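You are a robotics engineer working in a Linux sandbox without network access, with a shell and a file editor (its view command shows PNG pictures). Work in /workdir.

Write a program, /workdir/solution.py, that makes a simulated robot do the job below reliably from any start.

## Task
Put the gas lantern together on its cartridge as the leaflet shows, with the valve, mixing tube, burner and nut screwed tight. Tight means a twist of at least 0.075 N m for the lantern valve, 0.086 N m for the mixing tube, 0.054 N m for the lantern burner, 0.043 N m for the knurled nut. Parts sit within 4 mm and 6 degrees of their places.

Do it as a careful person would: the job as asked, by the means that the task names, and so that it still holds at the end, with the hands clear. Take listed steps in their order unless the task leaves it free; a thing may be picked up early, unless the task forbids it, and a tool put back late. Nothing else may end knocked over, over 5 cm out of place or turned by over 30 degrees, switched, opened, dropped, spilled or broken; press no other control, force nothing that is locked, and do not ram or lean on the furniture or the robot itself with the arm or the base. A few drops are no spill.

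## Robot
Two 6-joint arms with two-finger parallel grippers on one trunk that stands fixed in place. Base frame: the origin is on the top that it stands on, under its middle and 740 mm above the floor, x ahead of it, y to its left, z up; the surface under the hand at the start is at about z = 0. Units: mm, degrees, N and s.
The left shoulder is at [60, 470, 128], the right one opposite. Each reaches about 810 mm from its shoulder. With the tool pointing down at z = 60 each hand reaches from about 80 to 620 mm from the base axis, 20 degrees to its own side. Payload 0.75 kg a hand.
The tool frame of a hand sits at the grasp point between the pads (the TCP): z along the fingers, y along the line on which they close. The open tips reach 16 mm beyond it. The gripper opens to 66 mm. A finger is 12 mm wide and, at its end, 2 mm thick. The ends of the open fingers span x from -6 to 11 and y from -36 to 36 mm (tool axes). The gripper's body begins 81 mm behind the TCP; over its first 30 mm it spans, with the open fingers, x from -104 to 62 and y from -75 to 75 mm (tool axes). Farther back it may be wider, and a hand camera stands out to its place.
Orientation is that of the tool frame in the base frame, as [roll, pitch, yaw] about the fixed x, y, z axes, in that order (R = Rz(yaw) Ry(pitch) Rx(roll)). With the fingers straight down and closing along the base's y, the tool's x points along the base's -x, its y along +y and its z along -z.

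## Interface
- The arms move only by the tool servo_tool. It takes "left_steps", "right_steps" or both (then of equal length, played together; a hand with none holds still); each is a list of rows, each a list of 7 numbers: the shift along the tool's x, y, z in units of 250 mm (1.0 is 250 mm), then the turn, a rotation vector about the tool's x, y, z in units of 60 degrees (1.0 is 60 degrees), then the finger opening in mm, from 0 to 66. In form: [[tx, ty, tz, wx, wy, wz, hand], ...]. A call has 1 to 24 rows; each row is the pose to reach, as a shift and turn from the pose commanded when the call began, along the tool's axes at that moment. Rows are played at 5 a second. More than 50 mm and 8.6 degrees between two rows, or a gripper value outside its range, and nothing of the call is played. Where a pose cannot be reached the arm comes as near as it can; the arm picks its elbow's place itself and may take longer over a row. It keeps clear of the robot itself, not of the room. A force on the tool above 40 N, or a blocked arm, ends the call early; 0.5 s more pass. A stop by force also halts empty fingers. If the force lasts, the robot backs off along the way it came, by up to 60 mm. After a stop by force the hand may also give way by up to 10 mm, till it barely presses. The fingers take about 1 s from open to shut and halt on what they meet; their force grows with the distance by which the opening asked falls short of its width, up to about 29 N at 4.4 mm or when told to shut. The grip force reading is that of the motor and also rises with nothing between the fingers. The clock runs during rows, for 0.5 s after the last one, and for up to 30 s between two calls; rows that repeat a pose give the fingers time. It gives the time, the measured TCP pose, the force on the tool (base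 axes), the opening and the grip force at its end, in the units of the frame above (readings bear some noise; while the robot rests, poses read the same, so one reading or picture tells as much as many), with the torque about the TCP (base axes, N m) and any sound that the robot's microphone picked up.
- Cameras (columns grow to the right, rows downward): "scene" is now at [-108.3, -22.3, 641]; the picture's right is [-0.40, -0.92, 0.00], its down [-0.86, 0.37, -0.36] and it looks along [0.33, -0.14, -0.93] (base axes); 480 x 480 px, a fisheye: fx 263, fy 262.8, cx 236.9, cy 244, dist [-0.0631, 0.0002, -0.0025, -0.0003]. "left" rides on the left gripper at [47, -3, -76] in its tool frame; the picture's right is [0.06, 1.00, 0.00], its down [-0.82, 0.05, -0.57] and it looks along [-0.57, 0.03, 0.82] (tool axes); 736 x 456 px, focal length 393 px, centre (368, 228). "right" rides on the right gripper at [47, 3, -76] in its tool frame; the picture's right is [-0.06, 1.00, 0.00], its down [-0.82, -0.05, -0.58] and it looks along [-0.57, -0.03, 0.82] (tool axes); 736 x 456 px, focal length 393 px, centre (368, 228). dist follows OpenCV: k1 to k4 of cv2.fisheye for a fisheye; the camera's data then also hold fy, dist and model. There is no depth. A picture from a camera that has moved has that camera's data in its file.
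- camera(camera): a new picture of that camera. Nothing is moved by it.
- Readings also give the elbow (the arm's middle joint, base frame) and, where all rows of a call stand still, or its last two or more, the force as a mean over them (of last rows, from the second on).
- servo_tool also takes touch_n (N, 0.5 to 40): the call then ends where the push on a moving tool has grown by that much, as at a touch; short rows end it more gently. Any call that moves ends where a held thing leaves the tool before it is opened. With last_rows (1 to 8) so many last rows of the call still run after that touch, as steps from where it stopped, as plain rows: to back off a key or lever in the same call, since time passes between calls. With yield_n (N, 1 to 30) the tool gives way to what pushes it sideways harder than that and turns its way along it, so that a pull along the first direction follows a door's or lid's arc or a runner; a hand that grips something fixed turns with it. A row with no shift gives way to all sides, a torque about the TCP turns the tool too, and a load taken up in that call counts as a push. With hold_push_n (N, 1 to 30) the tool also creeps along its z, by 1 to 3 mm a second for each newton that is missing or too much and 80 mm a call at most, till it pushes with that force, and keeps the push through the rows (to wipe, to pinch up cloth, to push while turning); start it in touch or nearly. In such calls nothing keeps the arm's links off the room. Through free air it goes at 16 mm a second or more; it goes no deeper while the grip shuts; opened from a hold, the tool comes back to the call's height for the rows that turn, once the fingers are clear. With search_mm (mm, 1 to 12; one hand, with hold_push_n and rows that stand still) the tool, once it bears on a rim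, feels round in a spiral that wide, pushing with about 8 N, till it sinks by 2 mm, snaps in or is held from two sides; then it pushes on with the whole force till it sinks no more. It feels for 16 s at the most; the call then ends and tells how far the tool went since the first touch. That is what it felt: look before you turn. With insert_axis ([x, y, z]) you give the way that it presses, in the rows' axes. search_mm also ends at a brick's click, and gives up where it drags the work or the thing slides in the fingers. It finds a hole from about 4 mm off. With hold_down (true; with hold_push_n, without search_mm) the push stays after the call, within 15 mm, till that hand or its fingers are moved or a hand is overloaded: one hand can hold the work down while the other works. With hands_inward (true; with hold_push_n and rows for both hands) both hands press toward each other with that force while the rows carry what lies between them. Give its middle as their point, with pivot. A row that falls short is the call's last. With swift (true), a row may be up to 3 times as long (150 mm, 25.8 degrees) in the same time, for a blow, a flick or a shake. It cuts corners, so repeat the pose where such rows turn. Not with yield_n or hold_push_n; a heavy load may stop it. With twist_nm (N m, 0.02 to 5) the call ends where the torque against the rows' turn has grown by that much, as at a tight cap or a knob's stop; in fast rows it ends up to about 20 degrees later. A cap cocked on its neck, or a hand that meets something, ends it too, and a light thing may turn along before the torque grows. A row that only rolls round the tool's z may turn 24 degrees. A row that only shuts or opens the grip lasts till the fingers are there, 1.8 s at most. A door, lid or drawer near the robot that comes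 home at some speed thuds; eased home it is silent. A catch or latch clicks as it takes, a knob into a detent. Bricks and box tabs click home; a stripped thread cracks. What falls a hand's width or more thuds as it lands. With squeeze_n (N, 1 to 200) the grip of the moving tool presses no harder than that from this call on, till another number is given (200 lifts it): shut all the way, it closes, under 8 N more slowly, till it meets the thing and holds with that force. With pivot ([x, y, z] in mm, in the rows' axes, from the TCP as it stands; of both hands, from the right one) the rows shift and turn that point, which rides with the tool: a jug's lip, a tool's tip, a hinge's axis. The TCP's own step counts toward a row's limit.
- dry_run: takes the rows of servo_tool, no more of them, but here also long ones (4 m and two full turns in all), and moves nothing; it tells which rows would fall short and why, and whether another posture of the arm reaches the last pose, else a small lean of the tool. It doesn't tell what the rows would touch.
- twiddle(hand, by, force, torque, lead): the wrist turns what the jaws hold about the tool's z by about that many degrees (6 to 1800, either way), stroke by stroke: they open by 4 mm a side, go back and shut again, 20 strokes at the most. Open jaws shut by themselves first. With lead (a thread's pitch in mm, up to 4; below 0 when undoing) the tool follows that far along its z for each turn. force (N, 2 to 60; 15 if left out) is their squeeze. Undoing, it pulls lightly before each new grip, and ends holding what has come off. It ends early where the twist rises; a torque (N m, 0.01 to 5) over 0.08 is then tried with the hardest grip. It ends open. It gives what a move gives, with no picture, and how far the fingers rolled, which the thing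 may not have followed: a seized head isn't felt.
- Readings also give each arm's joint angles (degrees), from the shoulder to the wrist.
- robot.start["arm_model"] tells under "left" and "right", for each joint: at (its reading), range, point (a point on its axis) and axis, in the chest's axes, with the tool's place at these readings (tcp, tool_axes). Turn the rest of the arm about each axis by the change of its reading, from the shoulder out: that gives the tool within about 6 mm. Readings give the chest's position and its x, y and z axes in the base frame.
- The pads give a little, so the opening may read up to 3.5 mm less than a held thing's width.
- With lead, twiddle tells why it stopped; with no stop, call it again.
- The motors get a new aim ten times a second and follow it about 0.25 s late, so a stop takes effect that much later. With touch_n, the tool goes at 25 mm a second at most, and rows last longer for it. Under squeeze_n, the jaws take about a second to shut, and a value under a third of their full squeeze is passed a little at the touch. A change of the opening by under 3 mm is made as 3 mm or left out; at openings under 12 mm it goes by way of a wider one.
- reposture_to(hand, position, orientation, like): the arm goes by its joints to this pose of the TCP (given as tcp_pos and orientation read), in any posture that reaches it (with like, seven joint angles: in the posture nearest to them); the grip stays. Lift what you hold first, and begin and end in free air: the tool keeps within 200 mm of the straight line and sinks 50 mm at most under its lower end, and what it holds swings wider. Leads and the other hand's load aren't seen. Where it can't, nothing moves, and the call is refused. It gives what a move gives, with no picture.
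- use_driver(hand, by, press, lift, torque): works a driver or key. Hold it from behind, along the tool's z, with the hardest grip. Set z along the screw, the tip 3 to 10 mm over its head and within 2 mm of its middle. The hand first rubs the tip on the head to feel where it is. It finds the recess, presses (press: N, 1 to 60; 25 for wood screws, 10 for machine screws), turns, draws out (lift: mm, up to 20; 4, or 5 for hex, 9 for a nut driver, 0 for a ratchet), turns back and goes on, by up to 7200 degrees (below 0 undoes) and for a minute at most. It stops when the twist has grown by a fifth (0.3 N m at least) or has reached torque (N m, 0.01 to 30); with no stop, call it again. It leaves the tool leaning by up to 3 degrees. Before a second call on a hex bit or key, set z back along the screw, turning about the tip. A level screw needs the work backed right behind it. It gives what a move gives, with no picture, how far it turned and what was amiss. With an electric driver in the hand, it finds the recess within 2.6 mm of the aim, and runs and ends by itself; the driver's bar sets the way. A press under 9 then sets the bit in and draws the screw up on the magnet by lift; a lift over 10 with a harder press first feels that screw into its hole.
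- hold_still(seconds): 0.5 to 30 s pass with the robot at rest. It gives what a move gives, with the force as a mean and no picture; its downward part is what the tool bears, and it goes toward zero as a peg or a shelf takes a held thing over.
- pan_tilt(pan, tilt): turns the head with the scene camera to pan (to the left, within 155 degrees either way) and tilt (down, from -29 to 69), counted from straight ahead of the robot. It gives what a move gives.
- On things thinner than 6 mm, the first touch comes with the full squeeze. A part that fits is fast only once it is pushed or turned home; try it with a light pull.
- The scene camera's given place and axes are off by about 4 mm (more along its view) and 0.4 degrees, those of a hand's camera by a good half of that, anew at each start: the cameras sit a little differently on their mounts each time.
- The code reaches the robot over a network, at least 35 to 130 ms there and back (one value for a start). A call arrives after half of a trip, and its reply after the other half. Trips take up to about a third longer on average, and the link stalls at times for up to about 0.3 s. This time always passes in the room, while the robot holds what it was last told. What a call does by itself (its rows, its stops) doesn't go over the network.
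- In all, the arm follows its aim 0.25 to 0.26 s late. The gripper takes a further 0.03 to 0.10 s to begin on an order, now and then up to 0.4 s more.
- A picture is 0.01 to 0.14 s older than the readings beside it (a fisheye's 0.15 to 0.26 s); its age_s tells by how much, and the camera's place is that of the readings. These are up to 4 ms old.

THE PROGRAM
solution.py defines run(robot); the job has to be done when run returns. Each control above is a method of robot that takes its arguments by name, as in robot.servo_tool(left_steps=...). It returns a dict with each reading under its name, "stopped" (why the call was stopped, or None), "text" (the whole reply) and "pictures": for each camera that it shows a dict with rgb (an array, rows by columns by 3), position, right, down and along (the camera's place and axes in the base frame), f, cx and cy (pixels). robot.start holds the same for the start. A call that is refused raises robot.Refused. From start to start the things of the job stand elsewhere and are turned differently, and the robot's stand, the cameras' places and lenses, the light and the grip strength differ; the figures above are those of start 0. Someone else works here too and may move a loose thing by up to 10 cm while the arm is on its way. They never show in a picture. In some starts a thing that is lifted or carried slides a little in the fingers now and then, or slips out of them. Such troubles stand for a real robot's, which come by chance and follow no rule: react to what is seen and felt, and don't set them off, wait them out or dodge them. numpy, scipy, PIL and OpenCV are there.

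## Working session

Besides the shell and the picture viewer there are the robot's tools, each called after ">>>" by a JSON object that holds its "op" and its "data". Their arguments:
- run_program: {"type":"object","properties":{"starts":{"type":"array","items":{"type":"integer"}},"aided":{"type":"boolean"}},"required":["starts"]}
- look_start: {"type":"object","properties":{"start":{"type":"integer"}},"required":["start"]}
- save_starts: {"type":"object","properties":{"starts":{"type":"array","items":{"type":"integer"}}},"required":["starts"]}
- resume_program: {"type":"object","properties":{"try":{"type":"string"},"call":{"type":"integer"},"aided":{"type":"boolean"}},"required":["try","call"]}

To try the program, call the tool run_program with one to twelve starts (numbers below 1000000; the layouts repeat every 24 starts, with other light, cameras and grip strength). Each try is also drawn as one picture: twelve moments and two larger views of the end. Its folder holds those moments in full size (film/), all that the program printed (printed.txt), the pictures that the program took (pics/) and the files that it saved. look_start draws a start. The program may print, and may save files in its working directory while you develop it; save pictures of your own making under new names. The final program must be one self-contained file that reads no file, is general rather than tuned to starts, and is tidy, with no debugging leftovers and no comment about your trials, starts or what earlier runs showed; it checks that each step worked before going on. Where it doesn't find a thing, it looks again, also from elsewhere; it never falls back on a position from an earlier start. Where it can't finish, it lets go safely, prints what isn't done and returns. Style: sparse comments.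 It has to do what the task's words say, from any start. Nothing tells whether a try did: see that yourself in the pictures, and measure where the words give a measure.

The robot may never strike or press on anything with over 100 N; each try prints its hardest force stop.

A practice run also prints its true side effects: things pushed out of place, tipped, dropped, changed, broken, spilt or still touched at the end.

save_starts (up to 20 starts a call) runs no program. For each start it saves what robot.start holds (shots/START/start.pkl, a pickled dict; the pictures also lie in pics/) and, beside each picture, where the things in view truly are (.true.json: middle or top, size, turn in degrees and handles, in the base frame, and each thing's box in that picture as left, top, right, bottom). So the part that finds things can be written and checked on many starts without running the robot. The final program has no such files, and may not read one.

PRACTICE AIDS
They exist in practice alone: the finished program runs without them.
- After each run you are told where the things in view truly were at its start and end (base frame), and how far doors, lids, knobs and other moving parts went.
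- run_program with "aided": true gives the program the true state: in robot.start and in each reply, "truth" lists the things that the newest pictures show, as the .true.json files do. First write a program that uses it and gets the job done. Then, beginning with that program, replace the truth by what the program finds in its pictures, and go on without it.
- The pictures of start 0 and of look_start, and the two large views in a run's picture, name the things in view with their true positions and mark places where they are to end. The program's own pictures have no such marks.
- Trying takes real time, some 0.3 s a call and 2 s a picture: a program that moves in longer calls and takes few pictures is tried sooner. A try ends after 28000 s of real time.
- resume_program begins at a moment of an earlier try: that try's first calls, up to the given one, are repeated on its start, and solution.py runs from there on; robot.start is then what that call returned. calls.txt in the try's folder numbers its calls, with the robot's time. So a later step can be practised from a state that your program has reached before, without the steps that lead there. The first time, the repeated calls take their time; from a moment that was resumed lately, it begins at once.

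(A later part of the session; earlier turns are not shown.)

```bash
cd /workdir; cat src/b_vision.py
```

```text
# ---------------------------------------------------------------- pictures

class View:
    """One picture; points are given in its camera's frame."""

    def __init__(self, picture):
        self.picture, self.rgb = picture, np.ascontiguousarray(picture['rgb'])
        self.f, self.centre = float(picture['f']), np.array([picture['cx'], picture['cy']], np.float32) - .5
        self.dist = picture.get('dist')
        self.given = pose(picture['position'], squared([picture['right'], picture['down'], picture['along']]))
        self.size = np.array(self.rgb.shape[1::-1])
        self.smooth = cv2.GaussianBlur(self.rgb.astype(np.float32), (0, 0), .7)
        self.blind = np.ones(self.rgb.shape[:2], np.uint8)
        self.blind[3:-3, 3:-3] = 0
        self.maps = None

    def halved(self):
        half = View(dict(self.picture, rgb=cv2.resize(self.rgb, None, fx=.5, fy=.5, interpolation=cv2.INTER_AREA),
                         **{key: self.picture[key] / 2 for key in ('f', 'cx', 'cy')}))
        half.blind |= self.blind[::2, ::2]
        return half

    def project(self, X):
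        u = X[..., :2] / np.maximum(X[..., 2:], 1)
        if self.dist is not None:
            r = np.maximum(np.linalg.norm(u, axis=-1, keepdims=True), 1e-6)
            a = np.arctan(r)
            u = u / r * a * (1 + a * a * (float(self.dist[0]) + a * a * float(self.dist[1] + self.dist[2])))
        return u * self.f + self.centre

    def pixel(self, u):
        u = np.clip(u + .5, 0, self.size - 1).astype(np.int32)
        return u[..., 1], u[..., 0]

    def tint(self, X):
        r, g, b = np.log(self.smooth[self.pixel(self.project(X))] + 8).T
        return np.c_[(r + g + b) / 3, r - b, g - (r + b) / 2]

    def cover(self, outlines):
        mask = np.zeros_like(self.blind)
        for X in outlines:
            cv2.fillPoly(mask, [self.project(X).round().astype(np.int32)], 1)
        self.blind |= cv2.dilate(mask, np.ones((11, 11), np.uint8))

    def outline(self, shape, T, pixels, others=()):
        """A shape's edge samples: points, picture points and normals, and which of them are in sight."""
        P, tangent = shape.edges(inv(T)[:3, 3], pixels * np.linalg.norm(apply(T, shape.height / 2 * UP)) / self.f)
        X = apply(T, P)
        u = self.project(X)
        run = unit(self.project(apply(T, P + .1 * tangent)) - u)
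        free = X[:, 2] > 20
        for other, S in others:
            free[free] = ~other.hides(apply(inv(S), X[free]), inv(S)[:3, 3])
        return X[free], u[free], (run[:, ::-1] * [1, -1])[free], self.blind[self.pixel(u[free])] == 0

    def edge_maps(self):
        """Edge strength, for each of eight directions."""
        if self.maps is None:
            coarse = self.dist is None
            image = cv2.GaussianBlur(np.sqrt(self.rgb.astype(np.float32) + 8) * 20, (0, 0), 1.1 if coarse else .6)
            gx, gy = cv2.Sobel(image, -1, 1, 0) / 8, cv2.Sobel(image, -1, 0, 1) / 8
            e = np.array([np.linalg.norm(gx * float(np.cos(a)) + gy * float(np.sin(a)), axis=2)
                          for a in np.arange(8) * np.pi / 8])
            e = np.maximum(e - .8 * np.roll(e, 4, 0), 0)
            self.maps = np.array([cv2.GaussianBlur(m, (0, 0), 1.2 if coarse else .5) for m in e / (e + 3)])
            self.maps -= .8 * cv2.GaussianBlur(self.maps.mean(0), (0, 0), 5)
            self.maps[:, self.blind > 0] = .03
        return self.maps

    def match(self, u, normal, reach):
        """Offset and strength of the best edge along each normal."""
        d = np.arange(-reach - .5, reach + .75, .5)
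        line = u[:, None] + d[:, None] * normal[:, None]
        aside = (normal[:, ::-1] * [-1, 1])[:, None]
        rgb = sum(cv2.remap(self.smooth, (line + k * aside).astype(np.float32), None, cv2.INTER_LINEAR,
                            borderMode=cv2.BORDER_REPLICATE) for k in (-1.5, 0, 1.5)) / 3
        g = np.linalg.norm(rgb[:, 2:] - rgb[:, :-2], axis=2) * np.sqrt(40 / (rgb.mean((1, 2)) + 15))[:, None]
        a, b, c, d = g[:, :-2], g[:, 1:-1], g[:, 2:], d[2:-2]
        peak = np.where((b >= a) & (b > c), b, 0)
        j = np.argmax(peak / (peak + 6) * np.exp(-.5 * (d / (.6 * reach)) ** 2), 1)
        a, b, c, peak = (m[np.arange(len(u)), j] for m in (a, b, c, peak))
        return d[j] + .5 * np.clip(.5 * (a - c) / np.minimum(a - 2 * b + c, -1e-6), -.5, .5), peak

    def slopes(self, X, normal, T):
        """How the edge points move along their normals with the pose."""
        g = np.c_[normal, -(normal * X[:, :2]).sum(1) / X[:, 2]] * self.f / X[:, 2:]
        return np.c_[g, np.cross(X - T[:3, 3], g)]


def samples(n):
    """Evenly scattered points in the six-dimensional cube from -1 to 1."""
    return 2 * ((.5 + np.arange(n)[:, None] * 1.1127756842787055 ** -np.arange(1, 7)) % 1) - 1


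def scan(view, shape, T, cov, others=(), keep=3):
    """Tries the poses that cov allows around T; gives the best few as (score, pose)."""
    X, _, normal, _ = view.outline(shape, T, 4 if view.dist is None else 2, others)
    if len(X) < 12:
        return []
    pick = np.linspace(0, len(X) - 1, min(len(X), 130)).astype(int)
    X, normal = X[pick], normal[pick]
    root = np.linalg.cholesky(cov + 1e-12 * np.eye(6))
    _, pixels, axes = np.linalg.svd(view.slopes(X, normal, T) @ root / np.sqrt(len(X)), full_matrices=False)
    cells = np.maximum(pixels * (2.2 if view.dist is None else 4), 1)
    z = 2.4 * samples(int(min(np.prod(cells), 30000))) * (cells > 1)
    moves = (z @ axes @ root.T).astype(np.float32)
    direction = np.round(np.arctan2(normal[:, 1], normal[:, 0]) * 8 / np.pi).astype(int) % 8
    levers = np.array([np.c_[np.eye(3), -skew(x - T[:3, 3])] for x in X], np.float32).reshape(-1, 6).T
    shifts, score = [], []
    for chunk in np.array_split(moves, len(moves) // 3000 + 1):
        u = view.project(X.astype(np.float32) + (chunk @ levers).reshape(len(chunk), -1, 3))
        score.append(view.edge_maps()[(direction, *view.pixel(u))].mean(1))
        shifts.append(u[:, ::16])
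    score, shifts, best = np.concatenate(score), np.concatenate(shifts), []
    while len(best) < keep and score.max() > -1:
        i = np.argmax(score)
        best.append((score[i], moved(T, moves[i].astype(float))))
        score[np.abs(shifts - shifts[i]).max((1, 2)) < 6] = -1
    return best


class Fit:
    """A shape's pose fitted to a picture's edges from start, under the prior (mean, cov)."""

    def __init__(self, view, shape, start, mean, cov, others=()):
        self.T, self.score, self.count, self.share = start, 0., 0, 0.
        prior = np.linalg.inv(cov + 1e-12 * np.eye(6))
        for reach in (6, 4, 3, 2.5, 2.5):
            X, u, normal, seen = view.outline(shape, self.T, 3.5, others)
            if seen.sum() < 15:
                return
            off, strength = view.match(u[seen], normal[seen], reach)
            J, d = view.slopes(X[seen], normal[seen], self.T), np.zeros(6)
            for _ in range(3):
                w = (strength > 1.5) * strength / (strength + 6) / (1 + ((J @ d - off) * 5 / reach) ** 2)
                self.info = J.T @ (J * w[:, None])
                d = np.linalg.solve(self.info + prior, J.T @ (w * off) - prior @ gap(self.T, mean))
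            self.T, miss = moved(self.T, d), J @ d - off
        self.slope = J.T @ (w * miss)
        self.count, self.share = seen.sum(), seen.mean()
        self.score = np.mean(strength / (strength + 3) * np.exp(-.5 * (miss / .7) ** 2))
        self.merit = self.score * self.share ** .3 - .004 * gap(self.T, mean) @ prior @ gap(self.T, mean)


# Brightness, red against blue and green of each part, relative to the table.
TINTS = {
    'cartridge': (-.1, 1, .02), 'valve': (-.64, .44, .1), 'holder': (-.21, .67, .07), 'seat': (-.8, -.13, .3),
    'tube': (-.47, 1.09, .3), 'burner': (-.08, .03, 0), 'mantle': (.12, .07, 0), 'guard': (-.03, .01, 0),
    'globe': (-.12, -.01, .03), 'shield': (0, .04, 0), 'hood': (-.71, -.13, .3), 'nut': (-.29, 1.06, .3),
}
CIRCLE = np.array([toward(a) for a in np.arange(12) * np.pi / 6])


def off_colour(view, name, T, table):
    """How badly the colours in and around a part at T suit that part standing on the table."""
    shape, wanted = SHAPES[name], np.array(TINTS[name])
    around = np.median(view.tint(apply(T, CIRCLE * (shape.radius + 14))), 0)
    inside = view.tint(apply(T, CIRCLE * shape.radius / 2 + UP * min(shape.height / 2, 15))).mean(0)
    z = np.r_[(inside - around - wanted) / (np.array([.1, .025, .012]) + .18 * np.abs(wanted) + .03 * abs(wanted[1])),
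              (around - table) / [.2, .12 if name == 'cartridge' else .03, .02]]
    return np.log1p(z @ z / 6)


def find_leaflet(view, table):
    """The pose of the middle of the leaflet's foot, y pointing to its back; None if it isn't seen."""
    grey = np.log(view.smooth.mean(2) + 8) - table[0]
    pale = cv2.morphologyEx((grey > .17).astype(np.uint8), cv2.MORPH_CLOSE, np.ones((5, 5), np.uint8))
    bare = np.abs(grey + .15) < .3
    x, v, dx, dv = np.array([(x, 0, 0, 1) for x in np.linspace(-195, 195, 11)]
                            + [(s * 210, v, -s, 0) for s in (1, -1) for v in range(15, 200, 30)]).T
    best = np.eye(4)
    for step, span, turns, margin in ((14, 650, np.arange(0, 360, 4), 14), (3, 24, np.arange(-5, 6), 6)):
        rims = [np.c_[x + k * dx, (v + k * dv) * .45, np.maximum(v + k * dv, 0) * .89] for k in (margin, -margin)]
        spots = best[:3, 3] + np.mgrid[-span:span:step, -span:span:step, :1].reshape(3, -1).T
        top = 0
        for R in [rot(turn * DEG * UP) @ best[:3, :3] for turn in turns]:
            facing = spots[unit(spots) @ R[:, 1] > .4]
            inner, outer = (view.pixel(view.project(apply(inv(view.given), facing[:, None] + rim @ R.T)))
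                            for rim in rims)
            score = (pale[inner] * bare[outer]).mean(1)
            if score.max(initial=0) > top:
                top, best = score.max(), pose(facing[np.argmax(score)], R)
    return best if top > .55 else None


# ---------------------------------------------------------------- estimate

class Filter:
    """Kalman filter over the errors of all frames."""

    def __init__(self, frames=26):
        self.x, self.P, self.used = np.zeros(6 * frames), np.zeros((6 * frames, 6 * frames)), 0

    def claim(self):
        self.used += 6
        return slice(self.used - 6, self.used)

    def forget(self, slot, sigma):
        self.x[slot] = self.P[slot] = self.P[:, slot] = 0
        self.loosen(slot, sigma)

    def loosen(self, slot, sigma):
        root = np.diag(sigma) if sigma.ndim == 1 else sigma
        self.P[slot, slot] += root @ root.T

    def relative(self, eye, frame):
        """The frame's pose as seen from eye, and its slopes with the state."""
        (A, JA), (B, JB) = eye.locate(), frame.locate()
        J, R = JB - JA, A[:3, :3].T
        return inv(A) @ B, np.vstack([R @ (J[:3] - skew(B[:3, 3]) @ J[3:]), R @ J[3:]])

    def absorb(self, eye, frame, fit, noise, gate=np.inf):
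        """Takes a fit in, unless it disagrees with the estimate by more than gate."""
        damp = np.linalg.inv(np.eye(6) + fit.info @ noise)
        info, slope, before = damp @ fit.info, damp @ fit.slope, self.x.copy()
        for _ in range(3):
            T, H = self.relative(eye, frame)
            cov = H @ self.P @ H.T
            gain = np.linalg.inv(np.eye(6) + info @ cov)
            pull = gain @ (info @ (gap(T, fit.T) - H @ (self.x - before)) + slope)
            self.x = before - self.P @ H.T @ pull
        self.surprise = pull @ (cov + noise) @ pull
        if self.surprise > gate:
            self.x = before
            return False
        self.P -= self.P @ H.T @ gain @ info @ H @ self.P
        self.P = (self.P + self.P.T) / 2
        return True


class Frame:
    """An uncertain pose in a parent frame."""

    def __init__(self, est, parent=None, T=np.eye(4), sigma=np.zeros(6)):
        self.est, self.slot = est, est.claim()
        self.put(parent, T, sigma)

    def put(self, parent, T, sigma):
        self.parent, self.rest = parent, T
        self.est.forget(self.slot, sigma)

    @property
    def local(self):
        return moved(self.rest, self.est.x[self.slot])

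    @property
    def T(self):
        return self.locate()[0]

    def locate(self):
        """The pose in the base frame, and the twist that each state gives it."""
        T, J = self.parent.locate() if self.parent else (np.eye(4), np.zeros((6, len(self.est.x))))
        R, T = T[:3, :3], T @ self.local
        J[:, self.slot] = np.block([[R, skew(T[:3, 3]) @ R], [np.zeros((3, 3)), R]])
        return T, J
```

```bash
cd /workdir; cat src/c_arm.py
```

```text
# ---------------------------------------------------------------- arms

SHOULDER, ROLL = np.eye(6)[[1, 5]]
STIFFNESS = 2e5  # of the shoulder, N mm a radian


class Trouble(Exception):
    """A step did not work."""


def hand_axes(heading, lean=0.):
    """Fingers down, the camera looking toward heading; lean tips the fingers that way."""
    return rot(heading * UP) @ rot([0, -lean, 0]) @ np.diag([-1, 1, -1.])


class Arm:
    """One arm. Joint angles are as read; poses are true ones, as far as the filter knows them."""
    JOINTS = [0, 1, 3, 4, 5, 6]

    def __init__(self, robot, est, side):
        self.robot, self.est, self.side = robot, est, side
        model, chest = robot.start['arm_model'][side], np.array(robot.start['chest position'])
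        self.zero = np.radians(model['at'])[self.JOINTS]
        self.points, self.axes = np.array(model['point'])[self.JOINTS] + chest, unit(np.array(model['axis'])[self.JOINTS])
        self.home = pose(model['tcp'] + chest, squared(model['tool_axes']))
        self.low, self.high = np.radians(model['range'])[self.JOINTS].T + np.array([[3 * DEG], [-3 * DEG]])
        self.low[2] = 22 * DEG
        self.shoulder, self.sense = self.points[1], np.sign(self.axes[0, 2])
        self.base = Frame(est, sigma=np.array([6, 2, 1, .1 * DEG, .2 * DEG, 0]))
        self.slot = est.claim()
        est.forget(self.slot, np.array([.6, .6, .6, 1.5, 2.5, 3]) * DEG)
        self.tool = Frame(est, self)
        self.held = self.grasp = self.heading = self.view = None
        self.parked = False
        self.read(robot.start)
        self.aim, self.opening = self.q + self.friction(self.q)[0], min(self.width, 66.)
        mount = inv(self.chain(self.q)[0]) @ View(robot.start['pictures'][side]).given
        self.eye = Frame(est, self.tool, mount, spread(2, 2.5, .25, .25))

    def chain(self, q):
        """The nominal tool pose, and a point and the direction of each joint's axis."""
        R, t, P, A = np.eye(3), np.zeros(3), np.zeros((6, 3)), np.zeros((6, 3))
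        for j in range(6):
            P[j], A[j] = R @ self.points[j] + t, R @ self.axes[j]
            R = R @ rot(self.axes[j] * (q[j] - self.zero[j]))
            t = P[j] - R @ self.points[j]
        return pose(t, R) @ self.home, P, A

    def slopes(self, q):
        T, P, A = self.chain(q)
        return T, np.c_[np.cross(A, T[:3, 3] - P), A].T

    def locate(self):
        B, J = self.base.locate()
        T, P, A = self.chain(self.q + self.est.x[self.slot])
        A = A @ B[:3, :3].T
        J[:, self.slot] = np.c_[np.cross(apply(B, P), A), A].T
        return B @ T, J

    def at(self, q):
        return self.base.local @ self.chain(q + self.est.x[self.slot])[0]

    def solve(self, T, seed=None):
        """The joint angles that put the tool at T, or None."""
        T, offsets = inv(self.base.local) @ T, self.est.x[self.slot]
        if seed is None:
            waist = self.radial(T[:3, 3] - 200 * T[:3, 2])
            seed = np.r_[self.sense * waist, np.radians([10, 80, 0, 90]), self.sense * wrap(waist - bearing(-T[:3, 0]))]
        q = seed.copy()
        for _ in range(14):
            now, J = self.slopes(q + offsets)
            miss = gap(T, now)
            if np.abs(miss * [1, 1, 1, 300, 300, 300]).max() < .02:
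                return q
            step = np.linalg.lstsq(J, miss, rcond=None)[0]
            q = np.clip(q + step / max(1, np.abs(step).max() / .5), self.low, self.high)
        return None

    def within_reach(self, T):
        """T, with the tool leaning outward about its finger tips if the arm needs that."""
        tips = apply(T, 16 * UP)
        for lean in range(0, 40, 2):
            leaning = pose(tips, rot(lean * DEG * toward(self.radial(tips) - np.pi / 2))) @ pose(-tips) @ T
            if self.solve(leaning) is not None:
                return leaning
        raise Trouble('out of reach')

    def radial(self, point):
        return bearing(point - self.shoulder)

    def read(self, reply):
        """Takes in a reply; the tool's pose sharpens the rounded joint angles."""
        self.reply, self.width = reply, reply[self.side + '_gripper_width']
        roll, pitch, yaw = np.radians(reply[self.side + '_orientation'])
        told = pose(reply[self.side + '_tcp_pos'], rot([0, 0, yaw]) @ rot([0, pitch, 0]) @ rot([roll, 0, 0]))
        q = np.radians(reply[self.side + '_joint angles'])[self.JOINTS]
        T, J = self.slopes(q)
        weight = 1 / spread(.1, .1, .04, .04)
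        self.q = q + np.linalg.lstsq(np.vstack([J * weight[:, None], np.eye(6) / (.035 * DEG)]),
                                     np.r_[gap(told, T) * weight, np.zeros(6)], rcond=None)[0]
        self.est.forget(self.tool.slot, spread(.12, .15, .035, .035))

    def friction(self, q):
        """Middle and half width of the band by which each joint trails its command."""
        reach = np.linalg.norm((self.chain(q)[1][4] - self.shoulder)[:2])
        return (np.array([0, .45 - .0037 * reach, -.38, 0, 0, 0]) * DEG,
                np.array([.08, .22 + .0019 * reach, .17, .13, .06, .12]) * DEG)

    def send(self, aims, opening=None, **options):
        """Commands the joints along aims."""
        if opening is not None:
            self.opening = float(np.clip(opening, 0, 66))
        rows = []
        for a, b in zip([self.aim] + list(aims), aims):
            rates = np.array([self.slopes(q)[1] @ (b - a) for q in np.linspace(a, b, 5)])
            n = int(max(np.linalg.norm(rates[:, :3], axis=1).max() / 38, np.abs(b - a)[:5].max() / (5 * DEG),
                        np.linalg.norm(rates[:, 3:], axis=1).max() / (7 * DEG))) + 1
            rows += [a + (b - a) * (k + 1) / n for k in range(n)]
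        for k in range(0, len(rows), 24):
            back = inv(self.chain(self.aim)[0])
            steps = [gap(back @ self.chain(q)[0], np.eye(4)) for q in rows[k:k + 24]]
            steps = [[*(d[:3] / 250).tolist(), *(d[3:] / (60 * DEG)).tolist(), self.opening] for d in steps]
            self.read(self.robot.servo_tool(**{self.side + '_steps': steps}, **options))
            self.aim = rows[k:k + 24][-1]
            if self.reply['stopped']:
                self.aim = self.q.copy()
                raise Trouble(self.reply['stopped'])

    def follow(self, path, opening=None):
        """Leads the joints along path, commanding ahead of their friction."""
        begin = last = self.q
        aims = []
        for q in path:
            middle, half = self.friction(q)
            side = np.sign(q - last) * (np.abs(q - last) > .04 * DEG)
            if not aims:
                aims.append(last + self.friction(last)[0] + side * half)
            aims.append(q + middle + side * half)
            begin, last = last, q
        self.send(aims + aims[-1:], opening)
        miss = (self.q - last) * (np.abs(last - begin) > .3 * DEG)
        self.aim = self.aim + miss * np.clip(np.abs(miss) / DEG, .25, 1)

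    def glide(self, T, step=12.):
        """Goes straight to T."""
        start, path = self.at(self.q), [self.q]
        d = gap(T, start)
        n = int(max(np.linalg.norm(d[:3]) / step, np.linalg.norm(d[3:]) / (6 * DEG))) + 1
        for k in range(n):
            path.append(self.solve(moved(start, d * (k + 1) / n), path[-1]))
            if path[-1] is None:
                raise Trouble('out of reach')
        self.follow(path[1:])

    def poise(self, T, point=(0, 0, 0), lift=4., aside=.5, tries=4):
        """Gets ready to come down to T by the shoulder alone; a fading shake frees the other joints of friction."""
        goal = self.solve(T, self.q)
        if goal is None:
            raise Trouble('out of reach')
        J = self.slopes(goal)[1]
        hover = goal + SHOULDER * lift / J[2, 1]
        shake = np.array([.35, 0, .6, -.6 * np.sign(J[:2, 0] @ J[:2, 3]), -.7 * np.sign(J[:2, 2] @ J[:2, 4]), .4]) * DEG
        for _ in range(tries):
            middle, half = self.friction(goal)
            off = hover[1] - self.q[1]
            rows = [hover + middle + SHOULDER * np.sign(off) * half[1]] * 2 if abs(off * J[2, 1]) > 1.5 else []
            self.send(rows + [hover + middle + k * shake for k in (1, -.85, .7, -.55, .4, -.3, .2, -.1, 0)])
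            self.aim = self.aim + .8 * (self.q - hover) * (1 - SHOULDER * (.6 if rows else 1))
            miss = apply(T, np.array(point)) - apply(self.at(self.q + SHOULDER * (goal[1] - self.q[1])), np.array(point))
            log('   poise', miss, (self.q - hover) / DEG)  #D
            if np.linalg.norm(miss[:2]) < aside and abs((hover[1] - self.q[1]) * J[2, 1]) < lift - 1:
                break

    def sink(self, depth, push=0., rows=4):
        """Lowers the tool by the shoulder alone; what it meets is pressed by about push (N) more."""
        lever = self.slopes(self.q)[1][2, 1]
        middle, half = self.friction(self.q)
        edge = self.q[1] + middle[1] + half[1]
        ends = np.linspace(edge, edge - (depth + push * lever ** 2 / STIFFNESS) / lever, rows)
        self.send([self.aim + SHOULDER * (end - self.aim[1]) for end in [*ends, ends[-1]]])

    def roll(self, angle, step=20 * DEG, **options):
        """Turns the hand about its own z; tells why it stopped early, if it did."""
        n = int(np.ceil(abs(angle) / step))
        for k in range(0, n, 22):
            turns = angle / n * np.arange(1, min(22, n - k) + 1)
            steps = [[0, 0, 0, 0, 0, float(turn / (60 * DEG)), self.opening] for turn in [*turns, turns[-1]]]
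            self.read(self.robot.servo_tool(**{self.side + '_steps': steps}, **options))
            self.aim = self.aim + ROLL * self.sense * turns[-1]
            if self.reply['stopped']:
                self.aim = self.q.copy()
                return self.reply['stopped']
        return None

    def twist(self):
        """The torque with which the hand turns clockwise."""
        return -self.chain(self.q)[0][:3, 2] @ self.robot.hold_still(seconds=.8)[self.side + '_wrist_torque']

    def ease(self):
        """Stops pressing."""
        self.send([self.q + self.friction(self.q)[0]] * 2)

    def grip(self, opening, rows=5, **options):
        self.send([self.aim] * rows, opening, **options)

    def body(self, opening=None):
        """Points that outline the fingers and the hand, in the tool frame."""
        half = (self.opening if opening is None else opening) / 2
        fingers = [(x, s * (half + y), z) for s in (1, -1) for z, xs, y in
                   ((16, (-2, 8), 2), (-2, (-9, 12), 10), (-21, (-16, 0, 17), 19), (-45, (-24, -7, 10, 28), 26),
                    (-65, (-24, -7, 10, 28), 34)) for x in xs]
        rail = [(x, y, -81) for x in range(-36, 37, 18) for y in np.linspace(-75, 75, 9)]
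        spine = [(x, y, -81) for x in (-104, -87, -70, -53, 62) for y in (-34, -17, 0, 17, 34)]
        upper = [(x, y, z) for x, y in ((-36, 75), (36, 75), (0, 75), (-104, 34), (-104, 0), (62, 34), (62, 0))
                 for y in {y, -y} for z in (-115, -150)]
        return np.array(fingers + rail + spine + upper + [(47, y, -68) for y in (-18, 0, 18)] + [(0, 0, -200)], float)
```

```bash
cd /workdir; cat src/d_cell.py
```

```text
# ---------------------------------------------------------------- the table

STANDING = spread(0, .15, .1, 0)
FAINT = {'guard': .1, 'globe': .19}
MAST_FOOT = (0, 0, 42, 0, 80)
TIERS = {'cartridge': [(76, 10), (57, 62), (42, 78), (18, 86), (5, 95)], 'valve': [(36, 26), (16, 30), (8, 44)],
         'holder': [(31, 12), (7, 25)], 'tube': [(14, 28), (7, 55)], 'burner': [(12, 19), (7, 94)],
         'shield': [(33, 3), (11, 14)], 'hood': [(47, 5), (32, 9), (18, 25)]}


class Part(Frame):
    def __init__(self, est, name):
        super().__init__(est)
        self.name, self.shape = name, SHAPES[name]
        self.found = self.done = False
        self.leads, self.last, self.misses = [], None, 0

    @property
    def foot(self):
        return self.T[:3, 3]

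    @property
    def middle(self):
        return apply(self.T, self.shape.height / 2 * UP)

    @property
    def slack(self):
        """How far it may have moved unseen: on the table, on another part or in the fingers."""
        if self.parent is None:
            return np.diag(spread(2, .1, .05, 2))
        if isinstance(self.parent, Part):
            return np.diag(spread(1, 1.5, 1.2, 2))
        lever = np.eye(6)
        lever[:3, 3:] = -skew(self.local[:3, 3] - 14 * UP)
        return lever * np.r_[1.5, .3, 1.5, np.radians([.8, 2, .8])]

    def lose(self):
        self.found, self.misses, self.last = False, 0, self.foot * [1, 1, 0]
        self.leads = [(1, self.last)]


def seen_as(T, sigma):
    """The covariance, in a camera's axes, of deviations in the axes of T."""
    M = np.kron(np.eye(2), T[:3, :3]) * sigma
    return M @ M.T


def fit_noise(shape, T):
    """What a fitted pose may be off by through the shape's model."""
    sight, size = T[:3, 3] * .003, max(2 * shape.radius, shape.height)
    noise = np.diag(np.r_[[.08] * 3, [.12 / size] * 3] ** 2)
    noise[:3, :3] += np.outer(sight, sight)
    return noise


class Cell:
    """The robot and what it knows of the table."""

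    def __init__(self, robot):
        self.robot, self.est = robot, Filter()
        self.arms = [Arm(robot, self.est, side) for side in ('left', 'right')]
        self.parts = {name: Part(self.est, name) for name in SHAPES}
        self.cartridge = self.parts['cartridge']
        self.leaflet = self.table = None

    # ---- looking

    def snap(self, arm):
        view = View(self.robot.camera(camera=arm.side)['pictures'][arm.side])
        doubt = np.trace(self.est.P[arm.slot, arm.slot])
        self.est.loosen(arm.tool.slot, np.r_[[150 * doubt] * 3, [doubt / 2] * 3])
        fingers = Fingers(arm.width)
        T, H = self.est.relative(arm.eye, arm.tool)
        if arm.held is None and arm.width > 15:
            fit = self.best_fit(view, fingers, [(T, H @ self.est.P @ H.T + np.diag(spread(.1, .1, .05, .05) ** 2))])
            if fit and fit.score > .45:
                self.est.absorb(arm.eye, arm.tool, fit, np.diag(spread(.2, .2, .15, .15) ** 2), 40)
        view.cover([apply(inv(arm.eye.local), outline) for outline in fingers.outlines])
        view.maps, view.arm, arm.view = None, arm, view
        return view

    def best_fit(self, view, shape, guesses, others=()):
        """The best fit for any of the guesses, each a pose and its covariance."""
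        tries = sorted(((score, start, T, cov) for T, cov in guesses
                        for score, start in scan(view, shape, T, cov, others)), key=lambda t: -t[0])
        fits = [Fit(view, shape, start, T, cov, others) for _, start, T, cov in tries[:5]]
        return max((fit for fit in fits if fit.count >= 20), key=lambda fit: fit.merit, default=None)

    def in_front(self, view, part, T):
        """The known parts that may hide a part at T."""
        back, others = inv(view.arm.eye.T), []
        middle = apply(T, part.shape.height / 2 * UP)
        for other in self.parts.values():
            if other.found and other is not part:
                S = back @ other.T
                centre = apply(S, other.shape.height / 2 * UP)
                sizes = sum(np.hypot(p.shape.radius, p.shape.height / 2) / np.linalg.norm(c)
                            for p, c in ((part, middle), (other, centre)))
                if np.linalg.norm(unit(centre) - unit(middle)) < sizes * 1.2:
                    others.append((other.shape, S))
        return others

    def in_sight(self, view, part, spot=None):
        """The share of a part's edges that the view would show."""
        T = inv(view.arm.eye.T) @ (part.T if spot is None else pose(spot))
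        middle = apply(T, part.shape.height / 2 * UP)
        if middle[2] < 40 or np.abs(view.project(middle) / view.size - .5).max() > .75:
            return 0.
        whole = len(view.outline(part.shape, T, 6)[0])
        return view.outline(part.shape, T, 6, self.in_front(view, part, T))[3].sum() / max(whole, 1)

    def convincing(self, part, fit, least=.33):
        return fit is not None and fit.score > least + 1.2 / np.sqrt(fit.count) - FAINT.get(part.name, 0)

    def track(self, view, part):
        """Measures a part near where it is expected; tells whether it was seen there."""
        eye, mover = view.arm.eye, self.cartridge if part.done else part
        T, H = self.est.relative(eye, part)
        noise, others = fit_noise(part.shape, T), self.in_front(view, part, T)
        cov, slack, scale = H @ self.est.P @ H.T + noise, H[:, mover.slot] @ mover.slack, 1
        fit = self.best_fit(view, part.shape, [(T, cov + slack @ slack.T)], others)
        if not self.convincing(part, fit, .55):
            far = self.best_fit(view.halved(), part.shape, [(T, cov + 12 * slack @ slack.T)], others)
            far = far and self.best_fit(view, part.shape, [(far.T, cov + slack @ slack.T)], others)
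            if self.convincing(part, far, .47) and (fit is None or far.score > fit.score + .06):
                fit, scale = far, 3.5
        if not self.convincing(part, fit):
            return False
        if not self.est.absorb(eye, part, fit, noise, 25):
            if not self.convincing(part, fit, .45):
                return False
            self.est.loosen(mover.slot, scale * mover.slack)
            self.est.absorb(eye, part, fit, noise)
        part.misses = 0
        return True

    def discover(self, view, part, spots, reach=14.):
        """Looks for a part standing on the table near any of the spots."""
        eye, guesses = view.arm.eye, []
        sigma = STANDING + spread(reach, yaw=6 * (part.name == 'holder'))
        part.found = False
        for spot in spots:
            for yaw in range(0, 180, 20 if part.name == 'holder' else 180):
                part.put(None, pose(spot, rot(yaw * DEG * UP)), sigma)
                T, H = self.est.relative(eye, part)
                guesses.append((T, H @ self.est.P @ H.T + fit_noise(part.shape, T)))
        fit = self.best_fit(view, part.shape, guesses)
        if not self.convincing(part, fit, .47) or fit.share < .6 or fit.count < 30:
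            return None
        T = eye.T @ fit.T
        if self.occupied(T[:3, 3], part.shape.radius - 5) or self.screened(view, T[:3, 3]):
            return None
        part.put(None, pose(T[:3, 3] * [1, 1, 0], rot(bearing(T[:, 0]) * UP)), sigma * [2, 2, 1, 1, 1, 1])
        part.found = self.est.absorb(eye, part, fit, fit_noise(part.shape, fit.T), 40)
        return fit if part.found else None

    def screened(self, view, spot):
        """Tells whether the mast or the leaflet stands between the camera and a spot."""
        return self.room(np.linspace(spot + 10 * UP, view.arm.eye.T[:3, 3], 30), []) < 0

    def occupied(self, spot, radius):
        return any(p.found and p.parent is None and np.linalg.norm((p.foot - spot)[:2]) < p.shape.radius + radius
                   for p in self.parts.values())

    def overview(self, parts):
        """Ranks the places where the scene camera may show each of the parts."""
        view = View(self.robot.camera(camera='scene')['pictures']['scene'])
        back = inv(view.given)
        self.table = np.median(view.tint(apply(back, np.mgrid[0:400:15, -400:400:15, :1].reshape(3, -1).T)), 0)
        if self.leaflet is None:
            self.leaflet = find_leaflet(view, self.table)
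        tiles = [np.array([x, y, 0.]) for x in range(-90, 480, 70) for y in range(-490, 491, 70)]
        for part in parts:
            leads = []
            for tile in tiles:
                for yaw in range(0, 90, 30 if part.name == 'holder' else 90):
                    T = back @ pose(tile, rot(yaw * DEG * UP))
                    leads += [(score - .15 * off_colour(view, part.name, S, self.table), (view.given @ S)[:3, 3] * [1, 1, 0])
                              for score, S in scan(view, part.shape, T, seen_as(back, np.array([17, 16, 0, 0, 0, 0])))]
            if part.last is not None:
                leads = [(score + .1 * (np.linalg.norm(spot - part.last) < 125), spot) for score, spot in leads]
                fair = sorted(score for score, _ in leads)[-8]
                leads += [(fair, part.last + 56 * spot) for spot in [0 * UP, *CIRCLE[::2], *1.75 * CIRCLE[1::2]]]
            part.leads = []
            for score, spot in sorted(leads, key=lambda lead: -lead[0]):
                if all(np.linalg.norm(spot - other) > 28 for _, other in part.leads) and self.room(spot[None] + 12 * UP, []) > 5:
                    part.leads.append((score, spot))

    def survey(self, parts):
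        """Looks at the best leads with the hands till the parts are found."""
        for _ in range(6 + len(parts)):
            for part in parts:
                part.leads = [(s, spot) for s, spot in part.leads if not self.occupied(spot, part.shape.radius - 8)]
            missing = sorted((part for part in parts if part.leads and not part.found), key=lambda p: -p.leads[0][0])
            if not missing:
                break
            part, tried = missing[0], missing[0].leads[0]
            arms = sorted(self.arms, key=lambda arm: np.linalg.norm(tried[1] - arm.shoulder))
            for arm in arms:
                if not arm.held and self.face(arm, tried[1] + part.shape.height / 2 * UP, 215 + part.shape.height / 3):
                    view = self.snap(arm)
                    self.refresh(view)
                    for other in missing:
                        self.check_leads(view, other)
                    break
            part.leads = [lead for lead in part.leads if lead is not tried]

    def check_leads(self, view, part):
        back = inv(view.arm.eye.T)
        near = [lead for lead in part.leads[:40] if np.linalg.norm(apply(back, lead[1])) < 360
                and self.in_sight(view, part, lead[1]) > .8][:5]
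        if near and not self.discover(view, part, [spot for _, spot in near]):
            part.leads = [(score - .1 * any(spot is s for _, s in near), spot) for score, spot in part.leads]
            part.leads.sort(key=lambda lead: -lead[0])

    def refresh(self, view, but=None):
        """Measures the known parts on the table that the view shows well; notes those that are gone."""
        for part in self.parts.values():
            if part.found and part.parent is None and part is not but:
                distance, share = np.linalg.norm(part.foot - view.arm.eye.T[:3, 3]), self.in_sight(view, part)
                if distance < 380 and share > .6 and not self.screened(view, part.foot) and not self.track(view, part):
                    part.misses += distance < 330 and share > .8
                    if part.misses > 1:
                        log('GONE', part.name)  #D
                        part.lose()

    def calibrate(self, arm):
        """Looks at the cartridge from several sides to learn the arm's errors."""
        part, seen = self.cartridge, 0
        for spin, lean, opening in ((0, 0, 66), (65, 0, 50), (-65, 0, 40), (0, 22, 60), (30, 10, 66), (-30, 10, 66)):
            if seen == 4 or not (part.found or part.leads):
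                break
            spot = part.foot if part.found else part.leads[0][1]
            if not self.face(arm, spot + 60 * UP, 250, [spin], [lean, lean + 15], opening):
                continue
            view = self.snap(arm)
            if (part.found and self.track(view, part)) or self.discover(view, part, [spot]):
                seen += 1
            elif len(part.leads) > 1 and spin < 0:
                part.leads.pop(0)
        if seen < 3:
            raise Trouble('the cartridge was not found')

    # ---- moving

    def obstacles(self, *ignored):
        """Upright cylinders (x, y, radius, foot, top) around everything that stands about."""
        rows = [(*arm.shoulder[:2], radius, 0, top) for arm in self.arms for radius, top in ((100, 45), (60, 165))]
        for part in self.parts.values():
            if part in ignored or any(part is arm.held for arm in self.arms):
                continue
            if part.found:
                x, y, z = part.foot
                tiers = TIERS.get(part.name, [(part.shape.radius, part.shape.height)])
                rows += [(x, y, radius, z, z + top) for radius, top in tiers]
            elif part.leads:
                rows.append((*part.leads[0][1][:2], part.shape.radius + 12, 0, part.shape.height))
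        return rows

    def room(self, P, obstacles):
        """The least distance of the points from the obstacles, the mast and the leaflet."""
        x, y, radius, foot, top = np.array([MAST_FOOT, *obstacles]).T[:, :, None]
        aside, above = np.hypot(P[:, 0] - x, P[:, 1] - y) - radius, np.maximum(P[:, 2] - top, foot - P[:, 2])
        least = min(np.maximum(aside, above).min(), np.hypot(P[:, 0] + .25 * P[:, 2], P[:, 1]).min() - 28)
        if self.leaflet is not None:
            x, y, z = apply(inv(self.leaflet), P).T
            least = min(least, np.max([np.abs(x) - 218, .45 * z - .89 * y - 8, y - 200, z - 272], 0).min())
        return least

    def hull(self, arm, opening=None):
        """Points that outline a hand with its load, in the tool frame."""
        if arm.held is None:
            return arm.body(opening)
        shape = arm.held.shape
        load = np.vstack([CIRCLE * shape.radius + z * shape.height * UP for z in (0, .5, 1)] + [[0, 0, 0]])
        return np.vstack([arm.body(arm.width), apply(arm.held.local, load)])

    def travel(self, arm, T, opening=None):
        """Takes the hand to T through free air, by the way that leaves most room."""
        goal = arm.solve(T)
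        if goal is None:
            raise Trouble('out of reach')
        for other in self.arms:
            if other is not arm:
                self.park(other)
        hull, obstacles = self.hull(arm, max(arm.opening, opening or 0)), self.obstacles()

        def room(q):
            P = apply(arm.at(q), hull)
            return min(self.room(P, obstacles), P[:, 2].min())

        def stations(q):
            S, found = arm.at(q), [[]]
            inward, level = -toward(arm.radial(S[:3, 3])), max(arm.at(arm.q)[2, 3], T[2, 3]) + 20 - S[2, 3]
            for up, back in ((50, 0), (110, 0), (level, 0), (0, 110), (50, 130), (180, 0), (110, 200)):
                via = arm.solve(pose(up * UP + back * inward) @ S, q)
                if via is not None:
                    found.append([via])
            return found

        def length(path):
            return sum(np.abs(b - a)[:5].max() for a, b in zip(path, path[1:]))

        ends, best = (room(arm.q), room(goal)), (-np.inf, None)
        for path in sorted(([arm.q] + a + b + [goal] for a in stations(arm.q) for b in stations(goal)), key=length):
            way = np.vstack([np.linspace(a, b, int(np.abs(b - a).max() / (3 * DEG)) + 2)[1:] for a, b in zip(path, path[1:])])
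            spare = np.inf
            for q in way:
                wanted = min(35, *(end + 60 * np.abs(q - e)[:5].max() for end, e in zip(ends, (arm.q, goal))))
                spare = min(spare, room(q) - wanted)
                if spare < best[0]:
                    break
            if spare > best[0]:
                best = (spare, path)
            if spare > -3:
                break
        path = best[1]
        ease = goal + (path[-2] - goal) * min(.5, 1.2 * DEG / np.abs(path[-2] - goal).max(initial=1e-6))
        arm.parked = False
        log('   travel spare %.0f via %d' % (best[0], len(path) - 2))  #D
        arm.follow([via for via in path[1:-1] for _ in range(2)] + [ease, goal], opening)

    def park(self, arm):
        if not arm.parked:
            arm.parked = True
            others = [(other, other.parked) for other in self.arms if other is not arm]
            for other, _ in others:
                other.parked = True
            self.travel(arm, pose(arm.shoulder * [1, 1, 0] + [190, 0, 250], hand_axes(0)))
            for other, parked in others:
                other.parked = parked
            arm.parked = True

    def face(self, arm, point, distance, spins=(0, 40, -40, 80, -80), leans=(0, 15, 30), opening=66):
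        """Takes the camera to where it shows a point between the fingers; tells whether there is such a place."""
        hull, obstacles = self.hull(arm, opening), self.obstacles()
        for extra, lean, spin in product((0, 45, 90), leans, spins):
            R = hand_axes(arm.radial(point) + spin * DEG, lean * DEG)
            T = pose(point - R @ (arm.eye.local[:3, 3] + (distance + extra) * np.array([-.42, 0, .91])), R)
            P = apply(T, hull)
            if self.room(P, obstacles) > 25 and P[:, 2].min() > 110 and arm.solve(T) is not None:
                self.travel(arm, T, opening)
                return True
        return False
```

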